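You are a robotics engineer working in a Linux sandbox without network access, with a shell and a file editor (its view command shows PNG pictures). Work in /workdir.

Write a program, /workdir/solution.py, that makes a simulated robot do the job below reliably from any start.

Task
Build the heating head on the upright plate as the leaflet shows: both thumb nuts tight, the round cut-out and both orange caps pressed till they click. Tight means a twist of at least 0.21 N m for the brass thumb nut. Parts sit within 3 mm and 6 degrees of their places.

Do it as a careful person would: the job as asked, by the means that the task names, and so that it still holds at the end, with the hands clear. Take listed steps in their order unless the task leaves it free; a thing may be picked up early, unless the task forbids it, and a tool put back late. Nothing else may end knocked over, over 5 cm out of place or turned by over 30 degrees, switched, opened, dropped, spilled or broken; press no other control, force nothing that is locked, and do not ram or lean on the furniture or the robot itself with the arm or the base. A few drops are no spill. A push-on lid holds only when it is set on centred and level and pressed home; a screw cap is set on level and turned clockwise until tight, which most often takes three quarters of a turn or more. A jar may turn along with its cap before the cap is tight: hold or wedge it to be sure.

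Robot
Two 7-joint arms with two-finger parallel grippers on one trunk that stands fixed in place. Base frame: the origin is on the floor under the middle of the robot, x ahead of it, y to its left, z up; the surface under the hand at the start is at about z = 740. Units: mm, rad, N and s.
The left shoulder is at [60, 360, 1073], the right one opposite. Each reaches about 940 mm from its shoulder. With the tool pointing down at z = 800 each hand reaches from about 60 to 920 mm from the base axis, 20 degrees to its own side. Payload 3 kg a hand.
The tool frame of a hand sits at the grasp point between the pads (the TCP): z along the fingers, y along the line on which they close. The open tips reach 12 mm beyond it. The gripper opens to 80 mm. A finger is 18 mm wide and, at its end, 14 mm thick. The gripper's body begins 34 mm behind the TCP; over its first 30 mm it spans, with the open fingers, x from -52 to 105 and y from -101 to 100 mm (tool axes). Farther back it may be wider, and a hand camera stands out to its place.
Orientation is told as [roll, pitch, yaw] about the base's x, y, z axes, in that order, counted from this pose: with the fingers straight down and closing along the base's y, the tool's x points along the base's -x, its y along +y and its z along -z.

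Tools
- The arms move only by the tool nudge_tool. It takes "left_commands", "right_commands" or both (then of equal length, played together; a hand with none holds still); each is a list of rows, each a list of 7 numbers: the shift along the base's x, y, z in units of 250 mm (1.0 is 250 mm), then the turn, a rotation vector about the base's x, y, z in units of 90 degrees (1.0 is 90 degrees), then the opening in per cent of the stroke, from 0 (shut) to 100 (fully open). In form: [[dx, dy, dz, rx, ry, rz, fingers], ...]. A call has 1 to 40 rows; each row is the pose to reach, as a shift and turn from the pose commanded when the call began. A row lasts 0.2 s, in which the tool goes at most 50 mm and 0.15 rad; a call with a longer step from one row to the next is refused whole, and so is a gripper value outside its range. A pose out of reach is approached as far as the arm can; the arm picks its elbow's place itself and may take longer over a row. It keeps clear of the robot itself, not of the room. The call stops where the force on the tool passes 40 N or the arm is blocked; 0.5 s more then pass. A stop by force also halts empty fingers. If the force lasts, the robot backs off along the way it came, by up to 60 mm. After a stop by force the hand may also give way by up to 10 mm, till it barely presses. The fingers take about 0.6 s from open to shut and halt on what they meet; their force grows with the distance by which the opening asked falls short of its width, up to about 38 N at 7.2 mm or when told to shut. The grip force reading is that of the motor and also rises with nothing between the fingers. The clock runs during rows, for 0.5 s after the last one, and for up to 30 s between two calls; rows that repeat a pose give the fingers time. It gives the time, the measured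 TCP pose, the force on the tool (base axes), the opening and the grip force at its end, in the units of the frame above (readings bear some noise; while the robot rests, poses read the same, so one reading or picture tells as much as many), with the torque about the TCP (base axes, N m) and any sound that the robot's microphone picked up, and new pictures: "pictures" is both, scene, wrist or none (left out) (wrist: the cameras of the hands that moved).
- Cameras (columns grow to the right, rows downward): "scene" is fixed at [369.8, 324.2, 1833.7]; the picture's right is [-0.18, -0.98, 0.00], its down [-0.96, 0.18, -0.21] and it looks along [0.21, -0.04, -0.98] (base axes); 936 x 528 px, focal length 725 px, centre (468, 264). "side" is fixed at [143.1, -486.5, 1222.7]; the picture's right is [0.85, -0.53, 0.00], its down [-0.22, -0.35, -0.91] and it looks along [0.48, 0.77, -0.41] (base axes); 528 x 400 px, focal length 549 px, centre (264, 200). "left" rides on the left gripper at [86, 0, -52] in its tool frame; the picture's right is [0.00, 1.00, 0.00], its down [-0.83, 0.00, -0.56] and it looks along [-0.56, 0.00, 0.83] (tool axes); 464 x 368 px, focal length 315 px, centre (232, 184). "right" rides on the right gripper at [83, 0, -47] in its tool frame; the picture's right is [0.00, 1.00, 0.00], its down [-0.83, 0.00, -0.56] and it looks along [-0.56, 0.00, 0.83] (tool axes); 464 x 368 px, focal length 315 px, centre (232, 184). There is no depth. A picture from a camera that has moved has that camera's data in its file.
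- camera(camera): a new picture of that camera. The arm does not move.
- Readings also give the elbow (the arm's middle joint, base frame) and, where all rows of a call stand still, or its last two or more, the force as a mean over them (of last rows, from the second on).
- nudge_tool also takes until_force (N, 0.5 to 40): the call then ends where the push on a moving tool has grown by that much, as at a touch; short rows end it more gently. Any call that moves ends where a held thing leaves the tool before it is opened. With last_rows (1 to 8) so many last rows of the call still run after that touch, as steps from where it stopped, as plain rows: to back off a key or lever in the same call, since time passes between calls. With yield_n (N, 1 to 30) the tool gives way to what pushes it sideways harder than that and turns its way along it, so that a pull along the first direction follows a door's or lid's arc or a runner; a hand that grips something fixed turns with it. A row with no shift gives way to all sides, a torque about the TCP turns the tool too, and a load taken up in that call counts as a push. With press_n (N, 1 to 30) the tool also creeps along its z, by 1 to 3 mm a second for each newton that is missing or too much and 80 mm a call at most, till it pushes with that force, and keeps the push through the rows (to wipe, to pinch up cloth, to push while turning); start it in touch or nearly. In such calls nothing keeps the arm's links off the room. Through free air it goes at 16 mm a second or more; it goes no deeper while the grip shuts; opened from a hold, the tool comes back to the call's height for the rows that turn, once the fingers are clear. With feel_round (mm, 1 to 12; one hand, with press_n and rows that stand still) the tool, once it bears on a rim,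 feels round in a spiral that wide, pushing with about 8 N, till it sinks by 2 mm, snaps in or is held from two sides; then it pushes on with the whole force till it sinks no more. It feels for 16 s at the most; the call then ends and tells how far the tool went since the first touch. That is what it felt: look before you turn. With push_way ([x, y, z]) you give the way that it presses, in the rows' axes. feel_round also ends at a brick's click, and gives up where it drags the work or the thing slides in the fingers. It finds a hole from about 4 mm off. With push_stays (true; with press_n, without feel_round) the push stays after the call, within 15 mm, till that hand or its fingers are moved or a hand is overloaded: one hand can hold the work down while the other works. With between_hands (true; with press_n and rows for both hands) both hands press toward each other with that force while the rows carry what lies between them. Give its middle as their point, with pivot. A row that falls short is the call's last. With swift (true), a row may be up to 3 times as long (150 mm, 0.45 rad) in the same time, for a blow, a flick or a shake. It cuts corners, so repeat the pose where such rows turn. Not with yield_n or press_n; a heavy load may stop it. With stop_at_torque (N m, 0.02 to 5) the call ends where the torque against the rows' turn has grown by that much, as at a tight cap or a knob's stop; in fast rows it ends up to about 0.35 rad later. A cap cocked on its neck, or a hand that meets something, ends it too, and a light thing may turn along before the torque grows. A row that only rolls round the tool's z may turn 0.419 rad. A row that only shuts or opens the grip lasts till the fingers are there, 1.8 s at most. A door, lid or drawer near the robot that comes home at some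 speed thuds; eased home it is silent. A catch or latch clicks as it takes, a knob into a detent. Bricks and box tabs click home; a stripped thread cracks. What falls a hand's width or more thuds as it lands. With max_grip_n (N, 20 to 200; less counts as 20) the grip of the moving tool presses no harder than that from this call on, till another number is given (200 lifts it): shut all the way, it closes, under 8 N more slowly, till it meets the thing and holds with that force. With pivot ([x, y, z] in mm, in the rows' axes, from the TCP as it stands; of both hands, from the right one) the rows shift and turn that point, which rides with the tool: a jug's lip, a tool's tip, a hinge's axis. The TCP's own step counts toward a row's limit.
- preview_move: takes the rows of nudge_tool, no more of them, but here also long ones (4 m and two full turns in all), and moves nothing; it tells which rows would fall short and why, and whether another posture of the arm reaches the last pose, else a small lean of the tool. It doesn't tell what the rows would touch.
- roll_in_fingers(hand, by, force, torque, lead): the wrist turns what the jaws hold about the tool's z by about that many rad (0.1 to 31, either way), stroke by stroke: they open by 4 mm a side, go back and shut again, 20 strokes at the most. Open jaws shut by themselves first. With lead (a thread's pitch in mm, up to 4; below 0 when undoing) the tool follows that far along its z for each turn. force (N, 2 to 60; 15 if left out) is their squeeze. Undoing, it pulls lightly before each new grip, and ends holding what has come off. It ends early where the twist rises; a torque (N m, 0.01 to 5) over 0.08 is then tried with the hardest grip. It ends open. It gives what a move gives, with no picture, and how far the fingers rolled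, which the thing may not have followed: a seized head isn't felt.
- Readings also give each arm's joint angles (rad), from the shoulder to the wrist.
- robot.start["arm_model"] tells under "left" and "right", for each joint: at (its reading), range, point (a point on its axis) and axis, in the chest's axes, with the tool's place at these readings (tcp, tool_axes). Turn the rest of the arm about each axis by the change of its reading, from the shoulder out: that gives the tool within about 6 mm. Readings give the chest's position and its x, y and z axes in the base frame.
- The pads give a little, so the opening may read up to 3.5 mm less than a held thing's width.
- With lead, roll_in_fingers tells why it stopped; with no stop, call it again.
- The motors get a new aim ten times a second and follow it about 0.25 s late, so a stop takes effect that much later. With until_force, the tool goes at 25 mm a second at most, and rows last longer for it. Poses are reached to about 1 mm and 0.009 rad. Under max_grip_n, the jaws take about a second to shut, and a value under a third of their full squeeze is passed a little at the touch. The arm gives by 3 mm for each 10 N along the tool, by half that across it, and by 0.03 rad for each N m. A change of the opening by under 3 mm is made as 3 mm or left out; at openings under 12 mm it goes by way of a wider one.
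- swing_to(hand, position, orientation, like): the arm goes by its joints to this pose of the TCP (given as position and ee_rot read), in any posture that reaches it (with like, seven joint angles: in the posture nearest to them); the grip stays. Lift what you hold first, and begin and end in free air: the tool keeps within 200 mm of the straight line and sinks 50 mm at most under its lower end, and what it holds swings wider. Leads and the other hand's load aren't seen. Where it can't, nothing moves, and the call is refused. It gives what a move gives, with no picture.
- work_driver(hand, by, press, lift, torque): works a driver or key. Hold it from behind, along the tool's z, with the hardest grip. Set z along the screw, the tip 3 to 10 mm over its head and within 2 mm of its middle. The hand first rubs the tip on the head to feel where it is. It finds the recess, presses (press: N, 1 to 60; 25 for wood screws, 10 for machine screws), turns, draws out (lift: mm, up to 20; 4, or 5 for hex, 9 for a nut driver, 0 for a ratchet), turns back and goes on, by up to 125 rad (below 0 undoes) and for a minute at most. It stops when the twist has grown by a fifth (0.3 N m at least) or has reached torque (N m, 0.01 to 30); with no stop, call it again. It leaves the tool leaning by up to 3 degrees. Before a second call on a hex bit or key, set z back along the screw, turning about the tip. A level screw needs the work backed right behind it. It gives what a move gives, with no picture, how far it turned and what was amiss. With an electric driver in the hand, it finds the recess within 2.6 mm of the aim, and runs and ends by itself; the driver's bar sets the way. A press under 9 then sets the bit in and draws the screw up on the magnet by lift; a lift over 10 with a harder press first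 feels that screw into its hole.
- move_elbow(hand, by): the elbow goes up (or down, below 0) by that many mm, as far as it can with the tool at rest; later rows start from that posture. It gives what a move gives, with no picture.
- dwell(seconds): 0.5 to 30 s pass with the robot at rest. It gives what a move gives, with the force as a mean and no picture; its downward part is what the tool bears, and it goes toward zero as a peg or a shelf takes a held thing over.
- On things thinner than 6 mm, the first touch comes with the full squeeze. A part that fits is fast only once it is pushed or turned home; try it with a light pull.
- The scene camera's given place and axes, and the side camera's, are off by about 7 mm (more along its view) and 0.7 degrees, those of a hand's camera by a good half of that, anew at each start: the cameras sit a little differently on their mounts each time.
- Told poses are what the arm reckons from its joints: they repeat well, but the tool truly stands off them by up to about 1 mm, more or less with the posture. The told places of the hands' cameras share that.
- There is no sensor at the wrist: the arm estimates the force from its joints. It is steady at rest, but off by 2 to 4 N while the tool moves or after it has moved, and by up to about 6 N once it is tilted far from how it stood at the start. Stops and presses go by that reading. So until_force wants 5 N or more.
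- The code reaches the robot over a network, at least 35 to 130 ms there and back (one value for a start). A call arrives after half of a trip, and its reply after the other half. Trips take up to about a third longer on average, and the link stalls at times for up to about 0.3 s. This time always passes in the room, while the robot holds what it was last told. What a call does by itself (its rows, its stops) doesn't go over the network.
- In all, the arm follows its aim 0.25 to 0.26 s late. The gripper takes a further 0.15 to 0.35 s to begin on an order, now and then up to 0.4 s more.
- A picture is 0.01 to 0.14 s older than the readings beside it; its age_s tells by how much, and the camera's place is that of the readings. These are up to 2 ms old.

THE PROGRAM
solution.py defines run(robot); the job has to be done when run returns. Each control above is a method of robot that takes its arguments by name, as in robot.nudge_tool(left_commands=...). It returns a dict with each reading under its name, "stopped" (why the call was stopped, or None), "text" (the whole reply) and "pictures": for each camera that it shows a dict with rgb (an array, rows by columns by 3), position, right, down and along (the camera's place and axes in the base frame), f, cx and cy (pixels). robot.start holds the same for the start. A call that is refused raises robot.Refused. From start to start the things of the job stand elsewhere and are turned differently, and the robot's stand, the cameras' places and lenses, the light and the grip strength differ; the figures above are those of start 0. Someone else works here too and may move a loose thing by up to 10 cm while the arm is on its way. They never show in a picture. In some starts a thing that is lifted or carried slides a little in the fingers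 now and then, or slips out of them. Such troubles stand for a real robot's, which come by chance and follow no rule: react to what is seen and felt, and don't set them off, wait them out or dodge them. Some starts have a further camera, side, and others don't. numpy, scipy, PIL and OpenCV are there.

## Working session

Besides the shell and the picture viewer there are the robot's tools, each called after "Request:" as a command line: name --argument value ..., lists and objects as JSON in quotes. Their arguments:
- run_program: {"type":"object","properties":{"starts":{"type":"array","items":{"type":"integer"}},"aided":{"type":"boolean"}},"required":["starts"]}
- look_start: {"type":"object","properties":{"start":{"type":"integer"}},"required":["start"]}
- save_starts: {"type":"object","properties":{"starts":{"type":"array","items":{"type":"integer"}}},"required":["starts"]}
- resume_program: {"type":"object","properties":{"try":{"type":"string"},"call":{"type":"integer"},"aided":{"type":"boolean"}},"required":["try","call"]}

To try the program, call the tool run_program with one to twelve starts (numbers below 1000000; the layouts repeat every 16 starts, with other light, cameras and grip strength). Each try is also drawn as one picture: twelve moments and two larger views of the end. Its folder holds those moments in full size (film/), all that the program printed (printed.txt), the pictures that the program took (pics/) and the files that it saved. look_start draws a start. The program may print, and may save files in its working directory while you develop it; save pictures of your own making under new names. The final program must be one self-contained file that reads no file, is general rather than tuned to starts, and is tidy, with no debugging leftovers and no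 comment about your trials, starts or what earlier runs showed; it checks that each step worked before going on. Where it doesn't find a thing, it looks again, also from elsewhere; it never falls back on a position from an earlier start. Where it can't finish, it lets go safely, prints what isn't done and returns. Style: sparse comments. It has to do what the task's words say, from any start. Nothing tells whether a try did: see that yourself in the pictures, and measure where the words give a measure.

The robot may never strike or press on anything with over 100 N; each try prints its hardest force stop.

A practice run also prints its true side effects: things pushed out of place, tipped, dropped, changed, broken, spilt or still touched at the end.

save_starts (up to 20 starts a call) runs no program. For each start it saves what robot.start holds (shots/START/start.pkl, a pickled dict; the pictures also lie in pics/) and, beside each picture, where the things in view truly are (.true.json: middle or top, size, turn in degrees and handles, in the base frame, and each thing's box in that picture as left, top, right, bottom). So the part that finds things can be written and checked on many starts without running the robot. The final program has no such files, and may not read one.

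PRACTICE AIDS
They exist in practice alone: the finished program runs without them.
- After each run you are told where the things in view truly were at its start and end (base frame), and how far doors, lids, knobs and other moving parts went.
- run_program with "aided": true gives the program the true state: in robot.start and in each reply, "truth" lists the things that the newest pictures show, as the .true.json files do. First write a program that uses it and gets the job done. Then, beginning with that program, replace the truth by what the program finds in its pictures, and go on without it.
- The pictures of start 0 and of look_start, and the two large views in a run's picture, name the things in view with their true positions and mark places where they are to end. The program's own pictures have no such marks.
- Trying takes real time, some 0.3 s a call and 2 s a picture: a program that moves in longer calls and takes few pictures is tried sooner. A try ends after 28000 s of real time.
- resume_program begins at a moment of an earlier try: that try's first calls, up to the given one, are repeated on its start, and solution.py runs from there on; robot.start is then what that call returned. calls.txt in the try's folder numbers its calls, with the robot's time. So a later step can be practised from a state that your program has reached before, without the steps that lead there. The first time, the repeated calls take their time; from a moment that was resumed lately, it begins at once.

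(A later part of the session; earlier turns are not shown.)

```bash
cd /workdir; ls; wc -l src/*.py; cat src/g_job.py
```

```text
data
dev
lib0.py
mont.py
pics
runs
shots
solution.py
src
start0
v
  335 src/a_shapes.py
  142 src/b_arm.py
  269 src/c_sight.py
  389 src/d_plan.py
  181 src/e_scene.py
  265 src/f_bench.py
  294 src/g_job.py
 1875 total


# ---------------------------------------------------------------- the job

@dataclass
class Step:
    """Where a part goes, in the plate's frame. It meets its guide at the height `entry`,
    and may be let go at most `fall` above its seat."""
    name: str
    seat: tuple
    entry: float
    guide: str
    fall: float


def pair(name, y, z, *rest):
    return [Step(name, (0, side * y, z), *rest) for side in (1, -1)]


STEPS = [
    Step("element", (0, 0, -61), 0, "plate", 10),
    Step("link", (0, WELL, -22), 0, "plate", 16), Step("sensor", (0, -WELL, -30), 0, "plate", 20),
    *pair("bead", PIN, 3, 59, "element", 35), *pair("spacer", STUD, 0, 48, "plate", 25),
    Step("shield", (0, 0, 8), 49, "plate", 12), Step("pad", (0, 0, 20), 59, "plate", 10),
    Step("flange", (0, 0, 30), 59, "plate", 10),
    Step("tag", (0, STUD, 40), 48, "plate", 4), Step("washer", (0, -STUD, 40), 48, "plate", 4),
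    *pair("nut", STUD, 42, 48, "plate", 5), Step("cutout", (0, 0, 36), 40, "flange", 0.3),
    *pair("bush", PIN, 32, 59, "element", 16), *pair("cap", PIN, 52, 59, "element", 0.3),
]
RACK_STEPS = {name: Step(name, seat, 34, "rack", 12)
              for name, seat in (("element", (30, 0, 4)), ("link", (-28, 22, 14)), ("sensor", (-28, 62, 6)))}
STROKE, NUDGE, THREAD_PITCH, NUT_OPENING, TIGHT, HARDEST_PRESS = 4.55, 0.35, 1.0, 33.0, 0.2, 28.0


class Job(Bench):
    """Takes the parts and puts them in their places."""

    def pick(self, name):
        arm = self.arm
        part, views = self.locate(name)
        for _ in range(3):
            grasp = plan_grasp(part, self.terrain(part), self.kinematics)
            if not grasp:
                return self.drag(part)
            arm.opening, planned = grasp.opening, part.pose
            self.travel(self.cleared(raised(grasp.tool, 30), self.terrain()), grasp.tool)
            views.append(self.look())
            if not self.still_there(part, views[-1:]):
                self.review(views[-1:], part)
                raise Setback(f"the {name} is no longer where it was")
            views = views[-1:] if norm(part.centre - Thing(name, planned).centre) > 1 else views
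            fit([part], windows_on([part], views, self.things), RESTING, (2, 1.5, 1.2))
            moved = part.centre - Thing(name, planned).centre
            if norm(moved) < 2.5:
                return self.seize(part, pose(moved) @ grasp.tool, grasp)
        raise Setback(f"the {name} could not be measured")

    def seize(self, part, tool, grasp):
        arm = self.arm
        part.shunned = [*part.shunned, tool]
        self.move(raised(tool, 22))
        if self.lower(tool) > 2.5:
            raise Setback(f"the fingers met something on their way to the {part.name}")
        arm.grip(0)
        if arm.width < 1:
            arm.grip(grasp.opening)
            raise Setback(f"the fingers missed the {part.name}")
        self.loose.remove(part)
        self.held, part.held, part.gripped = part, True, arm.width
        part.firm = grasp.firm and -4.5 < arm.width - HOLDS[part.name].width < 1.5
        part.pose = inverse(arm.pose) @ part.pose
        if part.firm:
            part.pose = squared_up(part.name, part.pose)
        if part.name in EITHER_WAY_UP and part.pose[2, 2] > 0:
            part.move(np.r_[0, 0, 0, np.pi * part.pose[:3, 1]])
        self.move(raised(arm.aim, 6), self.cleared(raised(arm.aim, 30), self.terrain()), step=8, rest=1)
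        self.sight_held(self.look(), 0.0)

    def drag(self, part):
        """Slides a part out from where the hand has no room, under the shut fingertips."""
        path = plan_drag(part, self.terrain(part), self.kinematics)
        if path is None:
            part.shunned = [*part.shunned, self.arm.aim]
            raise Setback(f"there is no room to take the {part.name}")
        self.arm.opening, travel = 0, path[-1] @ inverse(path[0])
        self.travel(raised(path[0], 15), *path)
        self.lower(raised(path[0], -4), 1.5)
        self.move(travel @ self.arm.aim, step=6, press_n=7, push_way=[0, 0, -1])
        part.pose = travel @ part.pose
        self.withdraw()
        self.arm.opening = FULL_OPENING / 2

    def let_go(self, opening):
        part, self.held = self.held, None
        part.pose, part.held = self.arm.pose @ part.pose, False
        self.arm.grip(min(opening, FULL_OPENING))
        self.withdraw()

    def set_down(self, use_rack):
        """Puts the held part where it can be taken afresh; a slender one goes into the rack if it can."""
        part, step = self.held, RACK_STEPS.get(self.held.name)
        place = self.choose_place(step) if use_rack and step and self.named("rack") else None
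        if place is not None:
            self.insert(step, place)
        else:
            release = plan_set_down(part, self.arm.aim, self.terrain(), self.kinematics)
            if not release:
                raise Hopeless(f"there is no room to put the {part.name} down")
            self.travel(raised(release.tool, 15), release.tool)
            self.lower(raised(release.tool, -0.7), 2)
            self.let_go(release.opening)
        part.score, part.shunned = 1.0, []
        self.loose.append(part)

    def guide_frame(self, step):
        """The frame of the step's seat, as its guide tells it."""
        guide = self.named(step.guide)[0]
        return guide.pose @ inverse(guide.place)

    def choose_place(self, step):
        """The seat, turned so that the hand has most room; None if the part must be taken afresh."""
        part, frame = self.held, self.guide_frame(step)
        lean = angle_between(part.pose[:3, 2], -Z)
        if not part.firm or lean > (65 * DEG if part.name in RACK_STEPS else HOLDS[part.name].lean + 8 * DEG):
            return None
        spins = [0] if part.name == "tag" else [0, 180] if part.name in LARGE else range(0, 360, 6)
        places = np.array([pose(step.seat) @ turn(Z, angle * DEG) for angle in spins])
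        joints = self.kinematics.solve(frame @ places @ inverse(part.pose))[0]
        if part.name == "nut":
            costs = 10 * np.abs(joints[:, 6] - self.kinematics.high[6] + 0.42)
        else:
            costs = 0.1 * np.abs(joints[:, 6] - self.arm.joints[6])
        release = plan_release(part, frame @ places, self.terrain(), self.kinematics, step.fall, costs)
        if not release:
            return None
        return min(places, key=lambda place: gap(frame @ place, release.tool @ part.pose)[1])

    def insert(self, step, place):
        """Brings the held part over its guide by sight, lowers it and lets it go."""
        part, guide, views = self.held, self.named(step.guide)[0], []

        def tool_at(height):
            return self.guide_frame(step) @ shift(z=height - step.seat[2]) @ place @ inverse(part.pose)

        hover = tool_at(step.entry + 25)
        aside = unit(hover[:3, 1] * (1, 1, 0)) * (part.gripped / 2 + 32) * (-1 if hover[0, 1] > 0 else 1)
        self.travel(self.cleared(pose(aside) @ hover, self.terrain()))
        for attempt in range(4):
            views = views[:1] + [self.look()]
            self.sight_held(views[-1])
            self.sight_head(views, guide)
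            distance, angle = gap(self.arm.aim, tool_at(step.entry + 8))
            if attempt and distance < 3 and angle < 4 * DEG:
                break
            self.travel(tool_at(step.entry + 8))
        release = plan_release(part, [self.guide_frame(step) @ place], self.terrain(), self.kinematics, step.fall + 1)
        if not release or part.score < 0.35:
            part.firm = False
            raise Setback(f"the {part.name} has shifted in the fingers")
        self.move(tool_at(step.entry + 6))
        if part.name == "nut":
            release.opening = NUT_OPENING
            self.screw(tool_at(step.entry - 1))
        elif part.name in ("cutout", "cap"):
            self.click(release.tool)
        else:
            self.slide_in(release.tool)
        self.let_go(release.opening)
        part.place, part.pose = place, self.guide_frame(step) @ place

    def feel_for_hole(self, force, radius):
        self.move(self.arm.aim, rest=3, press_n=force, feel_round=radius, push_way=[0, 0, -1])

    def slide_in(self, tool):
        if self.lower(tool) > 2.5:
            self.feel_for_hole(6, 4)
            if self.lower(raised(self.arm.aim, tool[2, 3] - self.arm.aim[2, 3])) > 3:
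                raise Setback(f"the {self.held.name} did not go in")

    def click(self, tool):
        """Presses the held part down a millimetre at a time, till it is heard to snap in."""
        arm = self.arm
        arm.sounds, idle = "", arm.force[2]
        self.lower(tool, 1.5)
        while "snap" not in arm.sounds and arm.force[2] - idle < HARDEST_PRESS and arm.position[2] > tool[2, 3] - 3:
            self.move(raised(arm.aim, -1))
        if "snap" not in arm.sounds:
            self.move(raised(arm.pose, 1))
            self.feel_for_hole(22, 3)
        if "snap" not in arm.sounds:
            raise Setback(f"the {self.held.name} did not click")
        self.move(raised(arm.aim, -1))
        self.move(arm.pose)

    def screw(self, tool):
        """Sets the held nut on its stud and turns it, stroke by stroke, till it is tight."""
        arm, nut = self.arm, self.held
        if self.lower(raised(tool, -3), 1.5) < 0.3:
            raise Setback("the nut missed its stud")
        axis = (arm.aim @ nut.pose)[:3, 3] * (1, 1, 0)
        start = tool_pose(axis + Z * (self.head[0].pose[2, 3] + 53 + TIP), heading(arm.aim[:3, 1]) - np.pi / 2)
        angles, resisted = np.arange(NUDGE, STROKE + 0.01, NUDGE), 0
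        for stroke in range(16):
            sink = THREAD_PITCH / (2 * np.pi) + (0 if stroke else 1 / STROKE)
            poses = [pose(axis - Z * sink * angle) @ turn(Z, -angle) @ pose(-axis) @ arm.aim for angle in angles]
            for rows in [poses] if stroke < 4 else [[row] for row in poses]:
                arm.play(rows)
                resisted += stroke >= 4 and arm.read("wrist_torque")[2] > TIGHT
                if resisted >= 4:
                    return
            arm.grip(NUT_OPENING)
            arm.play([pose(axis) @ turn(Z, -angle) @ pose(-axis) @ start for angle in [*angles[::-1], 0]])
            arm.grip(0)
            if arm.width < nut.gripped - 4:
                break
        self.let_go(NUT_OPENING)
        self.last_places["nut"] = axis
        raise Setback("the nut did not take the thread")

    def verify(self, part):
        """Whether a part that was let go is seen in its seat; the pictures correct its pose."""
        views = [self.look()]
        for last in (False, True):
            self.head.append(part)
            self.sight_head(views, self.head[0])
            seat, windows = part.pose, windows_on([part], views, self.things)
            fit([part], windows, (0.7, 0.7, 3, 0.03, 0.03, 0.05), (4, 3, 2, 1.5, 1.2))
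            part.score, area = agreement(part, windows)
            if part.score > 0.4 and area > 30 and gap(part.pose, seat)[0] < 3:
                return
            self.head.remove(part)
            if not last:
                views += self.look_at(part.centre, NEAR + 1.2 * part.shape.radius, 2, views)
        self.last_places[part.name] = part.centre
        self.review(views)
        raise Setback(f"the {part.name} is not in its seat")

    def do(self, step):
        """Tries a step till its part is seen in its seat; a part that will not go in is taken afresh."""
        failures, reason = 0, f"no way was found to hold the {step.name} for its place"
        for _ in range(30):
            try:
                part = self.held
                if not part:
                    failures = 0
                    self.pick(step.name)
                    continue
                place = self.choose_place(step) if failures < 2 else None
                if place is None:
                    self.set_down(use_rack=failures < 4)
                    continue
                self.insert(step, place)
                return self.verify(part)
            except Setback as setback:
                failures, reason = failures + 1, setback
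                with suppress(Setback):
                    self.withdraw()
        raise Hopeless(reason)

    def prepare(self):
        """Parks the other arm and surveys the table, from another height if a fixture does not show."""
        other = Arm(self.robot, "right")
        if other.move(PARKED) and not other.swing(PARKED, other.joints):
            raise Hopeless("the right arm could not be parked")
        self.arm.opening = FULL_OPENING / 2
        for distance, needed in ((380, FIXTURES), (310, FIXTURES), (430, ("stand",))):
            with suppress(Setback):
                return self.survey(distance, needed)
        raise Hopeless("the upright plate was not found")

    def retire(self):
        """Puts down whatever is still held and takes the hand away."""
        with suppress(Setback, Hopeless):
            if self.held:
                self.set_down(use_rack=False)
        with suppress(Setback):
            if self.held:
                self.lower(raised(self.arm.aim, TABLE - self.arm.aim[2, 3]))
                self.let_go(self.arm.width + 8)
        with suppress(Setback):
            self.travel(HOME)


def run(robot):
    job, remaining = Job(robot), list(STEPS)
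    try:
        job.prepare()
        while remaining:
            job.do(remaining[0])
            del remaining[0]
    except (Hopeless, robot.Refused) as reason:
        print(f"Stopped: {reason}. Not fitted: {', '.join(step.name for step in remaining)}.")
    with suppress(robot.Refused):
        job.retire()
```

```bash
cd /workdir; cat src/f_bench.py
```

```text
# ---------------------------------------------------------------- the bench

UNSEEN, NEAR = 1002.0, 125.0
PARKED, HOME = tool_pose((300, -500, 1120)), tool_pose((450, 360, 1080))
MOUNT_SPREAD, ON_TABLE = (3, 3, 3, 0.015, 0.015, 0.015), (15, 15, 0.1, 0.001, 0.001, 1)
RESTING, NUDGED, SURE = (1.5, 1.5, 0.7, 0.04, 0.04, 0.05), (5, 5, 0.5, 0.02, 0.02, 0.2), 0.5


class Setback(Exception):
    """A move or a look did not work out; the step is worth another try."""


class Hopeless(Exception):
    """The job cannot go on."""


def worktop_grid(columns, rows):
    """Points spread over the worktop, in the order of a winding path."""
    xs, ys = (np.linspace(low, high, 2 * count + 1)[1::2] for low, high, count in zip(*WORKTOP, (columns, rows)))
    return [np.array([x, y, TABLE]) for i, x in enumerate(xs) for y in ys[::(-1) ** (i + 1)]]


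class Bench:
    """The working arm, and what is known of the things on the table."""

    def __init__(self, robot):
        self.robot, self.arm = robot, Arm(robot, "left")
        chest = pose(robot.start["chest position"], np.transpose(robot.start["chest axes"]))
        self.kinematics = Kinematics(robot.start["arm_model"]["left"], chest)
        self.camera = Camera(self.picture(), self.arm.pose)
        self.fixtures, self.head, self.loose, self.held = [], [], [], None
        self.clutter, self.caution, self.plate_rest, self.last_places = UNSEEN, 0.0, None, {}

    @property
    def things(self):
        return self.fixtures + self.head + self.loose

    @property
    def lowest(self):
        """The height that clears any loose part, should one stand where it isn't expected."""
        tall_one_missing = not any(thing.name == "element" for thing in [*self.things, self.held or self.camera])
        return TABLE + (135 if tall_one_missing else 55) + self.caution

    def named(self, name):
        return [thing for thing in self.things if thing.name == name]

    def terrain(self, *without):
        return Terrain([thing for thing in self.things if thing not in without], self.clutter)

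    # ------------------------------------------------------------ moving

    def move(self, *waypoints, **options):
        """Tells why the move ended early, if it did. A part that leaves the hand is a setback."""
        stopped = self.arm.move(*waypoints, **options)
        if self.held and ("left the tool" in str(stopped) or self.arm.width < 0.4 * self.held.gripped):
            name, self.held = self.held.name, None
            self.last_places[name] = self.arm.position
            raise Setback(f"the {name} slipped out of the fingers")
        return stopped

    def load(self):
        """Points round the held part, in the tool frame."""
        return apply(self.held.pose, surface(*self.held.shape.corners[[0, -1]], 6)) if self.held else np.zeros((1, 3))

    def route(self, goal, terrain):
        arm = self.arm
        return plan_route(arm.aim, arm.joints, goal, terrain, self.lowest, self.kinematics,
                          max(arm.opening, arm.width), self.load())

    def travel(self, goal, *onward):
        """Goes over everything to a pose in free air, with the elbow set for the poses that follow."""
        terrain = self.terrain()
        for attempt in range(2):
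            if attempt:
                self.move(*self.route(HOME, terrain))
                self.arm.swing(self.arm.aim, self.kinematics.solve(self.arm.aim)[0][0])
            route = self.route(goal, terrain)
            landing = [raised(goal, 10)] if route[-1][2, 3] > goal[2, 3] + 20 else []
            stopped = self.move(*route) or self.set_elbow(np.array([goal, *onward]), terrain)
            stopped = stopped or self.move(*landing, goal, rest=1)
            if stopped == "off course" and gap(self.arm.pose, goal)[0] < 6:
                stopped = self.move(goal, rest=1)
            if stopped != "off course":
                break
        if stopped:
            self.caution = min(self.caution + 30, 90)
            self.move(pose(25 * unit(route[0][:3, 3] - self.arm.position) + 10 * Z) @ self.arm.aim, step=8)
            raise Setback("the arm was stopped on its way")

    def cleared(self, tool, terrain):
        """The pose raised till the hand and its load have room."""
        lift = max(terrain.hand_lift(tool[None], self.arm.width, 0, 8, 8)[0], terrain.lift(tool[None], self.load(), 8)[0] + 8)
        return raised(tool, max(lift, 0))

    def set_elbow(self, tools, terrain):
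        """Swivels the elbow in small steps, with the tool at rest, till the arm has room at these poses."""
        here, swivels = self.arm.aim, np.array([self.arm.joints[2], *SWIVELS])
        costs = strain(np.tile(tools, (len(swivels), 1, 1)), terrain, self.kinematics, swivels.repeat(len(tools)))
        costs = costs.reshape(len(swivels), -1).max(1) - (swivels == swivels[0])
        now, best = swivels[0], swivels[costs.argmin()]
        for swivel in np.linspace(now, best, 1 + int(np.ceil(abs(best - now) / 0.3)))[1:]:
            joints, room = self.kinematics.solve(here, swivel)
            if room[0] <= 0 or np.abs(joints - self.arm.joints).max() > 0.9 or not self.arm.swing(here, joints[0]):
                return "off course"
        return None

    def lower(self, goal, step=2.5):
        """Goes gently to a pose or to the first touch, and tells how far short it stopped."""
        self.move(goal, step=step, until_force=6)
        return self.arm.position[2] - goal[2, 3]

    def withdraw(self):
        """Rises till the fingers are free to open and shut."""
        lift = self.terrain().hand_lift(self.arm.aim[None], 0, 40, 6, 8)[0]
        self.move(*[raised(self.arm.aim, height) for height in (4, 12, 25, max(lift, 45))], rest=1)

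    # ------------------------------------------------------------ looking

    def picture(self):
        return self.robot.camera(camera="left")["pictures"]["left"]

    def look(self):
        return View(self.picture(), self.arm.pose, self.arm.width, self.camera)

    def go_to_see(self, target, distance, earlier=()):
        terrain = self.terrain()
        tool = plan_view(target, distance, terrain, self.lowest, self.kinematics, self.camera.pose, self.arm.aim,
                         [view.camera()[:3, 3] for view in earlier])
        if tool is not None:
            with suppress(Setback):
                self.travel(tool)
                return True
        return False

    def look_at(self, target, distance, count, earlier=()):
        """Views of a point from different sides."""
        views = []
        for _ in range(count):
            if self.go_to_see(target, distance, [*earlier, *views]):
                views.append(self.look())
        return views

    def survey(self, distance, needed):
        """Finds the fixtures, measures how the camera sits on the hand, and lists the loose parts."""
        self.fixtures, self.head, self.loose, self.clutter = [], [], [], UNSEEN
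        shots = []
        for target in worktop_grid(3, 5):
            self.go_to_see(target, distance)
            shots.append((self.picture(), self.arm.pose, self.arm.width))
        self.camera.balance([picture for picture, _, _ in shots])
        views = [View(*shot, self.camera) for shot in shots]
        self.find_fixtures(views, ("stand",))
        self.clutter = Search(views, self.fixtures).clutter().clip(TABLE + 130)
        close = self.look_at(self.named("stand")[0].pose[:3, 3] + PLATE_HEIGHT * Z, 190, 5)
        views += close
        self.find_fixtures(views, needed)
        stand = self.named("stand")[0]
        self.fixtures.remove(stand)
        self.fixtures.append(Thing("holder", stand.pose))
        self.head = [Thing("plate", stand.pose @ shift(z=PLATE_HEIGHT))]
        fit(self.head, windows_on(self.head, close, self.things), (2, 2, 0.5, 0.005, 0.02, 0.02))
        self.plate_rest = self.head[0].pose
        search = Search(views, self.things)
        self.loose = search.find_parts()
        self.clutter = search.clutter()

    def find_fixtures(self, views, needed):
        search = Search(views, [])
        for name in FIXTURES:
            search.add(*search.find(name))
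        self.fixtures = search.known
        if not all(self.named(name) for name in needed):
            raise Setback("a fixture was not found")
        for _ in range(2):
            for thing in self.fixtures:
                thing.pose = shift(*thing.pose[:2, 3], TABLE) @ turn(Z, heading(thing.pose[:3, 0]))
            fit(self.fixtures, windows_on(self.fixtures, views, [], detail=1), ON_TABLE, mount_spread=MOUNT_SPREAD)

    def still_there(self, part, views):
        """False if the views show that a part has gone; one that was only nudged is followed."""
        windows = windows_on([part], views, self.things, detail=2)
        (score, area), usual = agreement(part, windows), min(part.score, 0.7)
        if area < 60 or score > 0.8 * usual:
            return True
        before = part.pose
        fit([part], windows, NUDGED, (4, 3, 2, 1.5))
        if agreement(part, windows)[0] > max(score + 0.1, 0.8 * usual):
            return True
        part.pose = before
        return score > 0.45 * usual

    def review(self, views, doubted=None):
        """Brings the list of loose parts into line with these views."""
        gone = []
        for part in self.loose:
            if part is doubted or not self.still_there(part, views):
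                gone.append(part)
        self.loose = [part for part in self.loose if part not in gone]
        search = Search(views, self.things)
        found = search.find_parts()
        self.loose, self.clutter = self.loose + found, search.clutter(self.clutter)
        for part in gone:
            again = [new for new in found if new.name == part.name and norm(new.centre - part.centre) < 30]
            if again:
                again[0].shunned = part.shunned
            elif part.score > SURE:
                self.last_places[part.name] = part.centre

    def confirm(self, name, refuted):
        """Looks closely at the likely parts of a kind till one is borne out; gives it with those views."""
        for _ in range(6):
            guesses = [part for part in self.loose if part.name == name
                       and sum(norm(part.centre - place) < 12 for place in refuted) < 2]
            if not guesses:
                return None
            guess = max(guesses, key=lambda part: part.score - 0.1 * len(part.shunned))
            views = self.look_at(guess.centre, NEAR + 1.2 * guess.shape.radius, 2)
            self.review(views, guess)
            least = SURE - 0.1 * any(norm(guess.centre - place) < 5 for place in refuted)
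            for part in self.loose:
                if part.name == name and norm(part.centre - guess.centre) < 30 and part.score > least:
                    return part, views
            refuted.append(guess.centre)
        return None

    def locate(self, name):
        """A loose part and close views of it. One that is missing is looked for, first where it was last."""
        refuted, views = [], []
        found = self.confirm(name, refuted)
        for grid, distance in ((worktop_grid(4, 7), 260), (worktop_grid(5, 10), 190)):
            while grid and not found:
                last = self.last_places.get(name, self.head[0].centre)
                grid.sort(key=lambda point: -norm((point - last)[:2]) - norm((point - self.arm.position)[:2]) / 2)
                views = views[-2:] + self.look_at(grid.pop(), distance, 1, views[-2:])
                self.review(views)
                found = self.confirm(name, refuted)
        if not found:
            raise Hopeless(f"the {name} was not found")
        return found

    def sight_head(self, views, guide):
        """Measures the plate together with all that is on it, then one piece on its own."""
        others = [*self.things, *filter(None, [self.held])]
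        whole = Thing("head", self.plate_rest, shape=join([piece.shape.at(piece.place) for piece in self.head]))
        fit([whole], windows_on([whole], views, [other for other in others if other not in self.head], detail=2),
            (1.5, 1.5, 0.5, 0.004, 0.015, 0.015))
        for piece in self.head:
            piece.pose = whole.pose @ piece.place
        self.plate_rest = blend(self.plate_rest, whole.pose, 0.3)
        fit([guide], windows_on([guide], views, others), (0.7, 0.7, 0.3, 0.01, 0.02, 0.01), (2, 1.5, 1.2))

    def sight_held(self, view, gain=0.05):
        """Follows the held part if it has slid down or swung about the jaws, so that a new pose fits better."""
        part = self.held
        spread = (*(0.4 + 3 * np.abs(view.tool[2, :3]) * (1, 0, 1)), 0.01, 0.06, 0.01)
        windows = windows_on([part], [view], self.things, margin=16)
        before, part.score = part.pose, agreement(part, windows)[0]
        fit([part], windows, spread, (4, 3, 2, 1.5, 1.2))
        score = agreement(part, windows)[0]
        if score > part.score + gain:
            part.score = score
        else:
            part.pose = before
```

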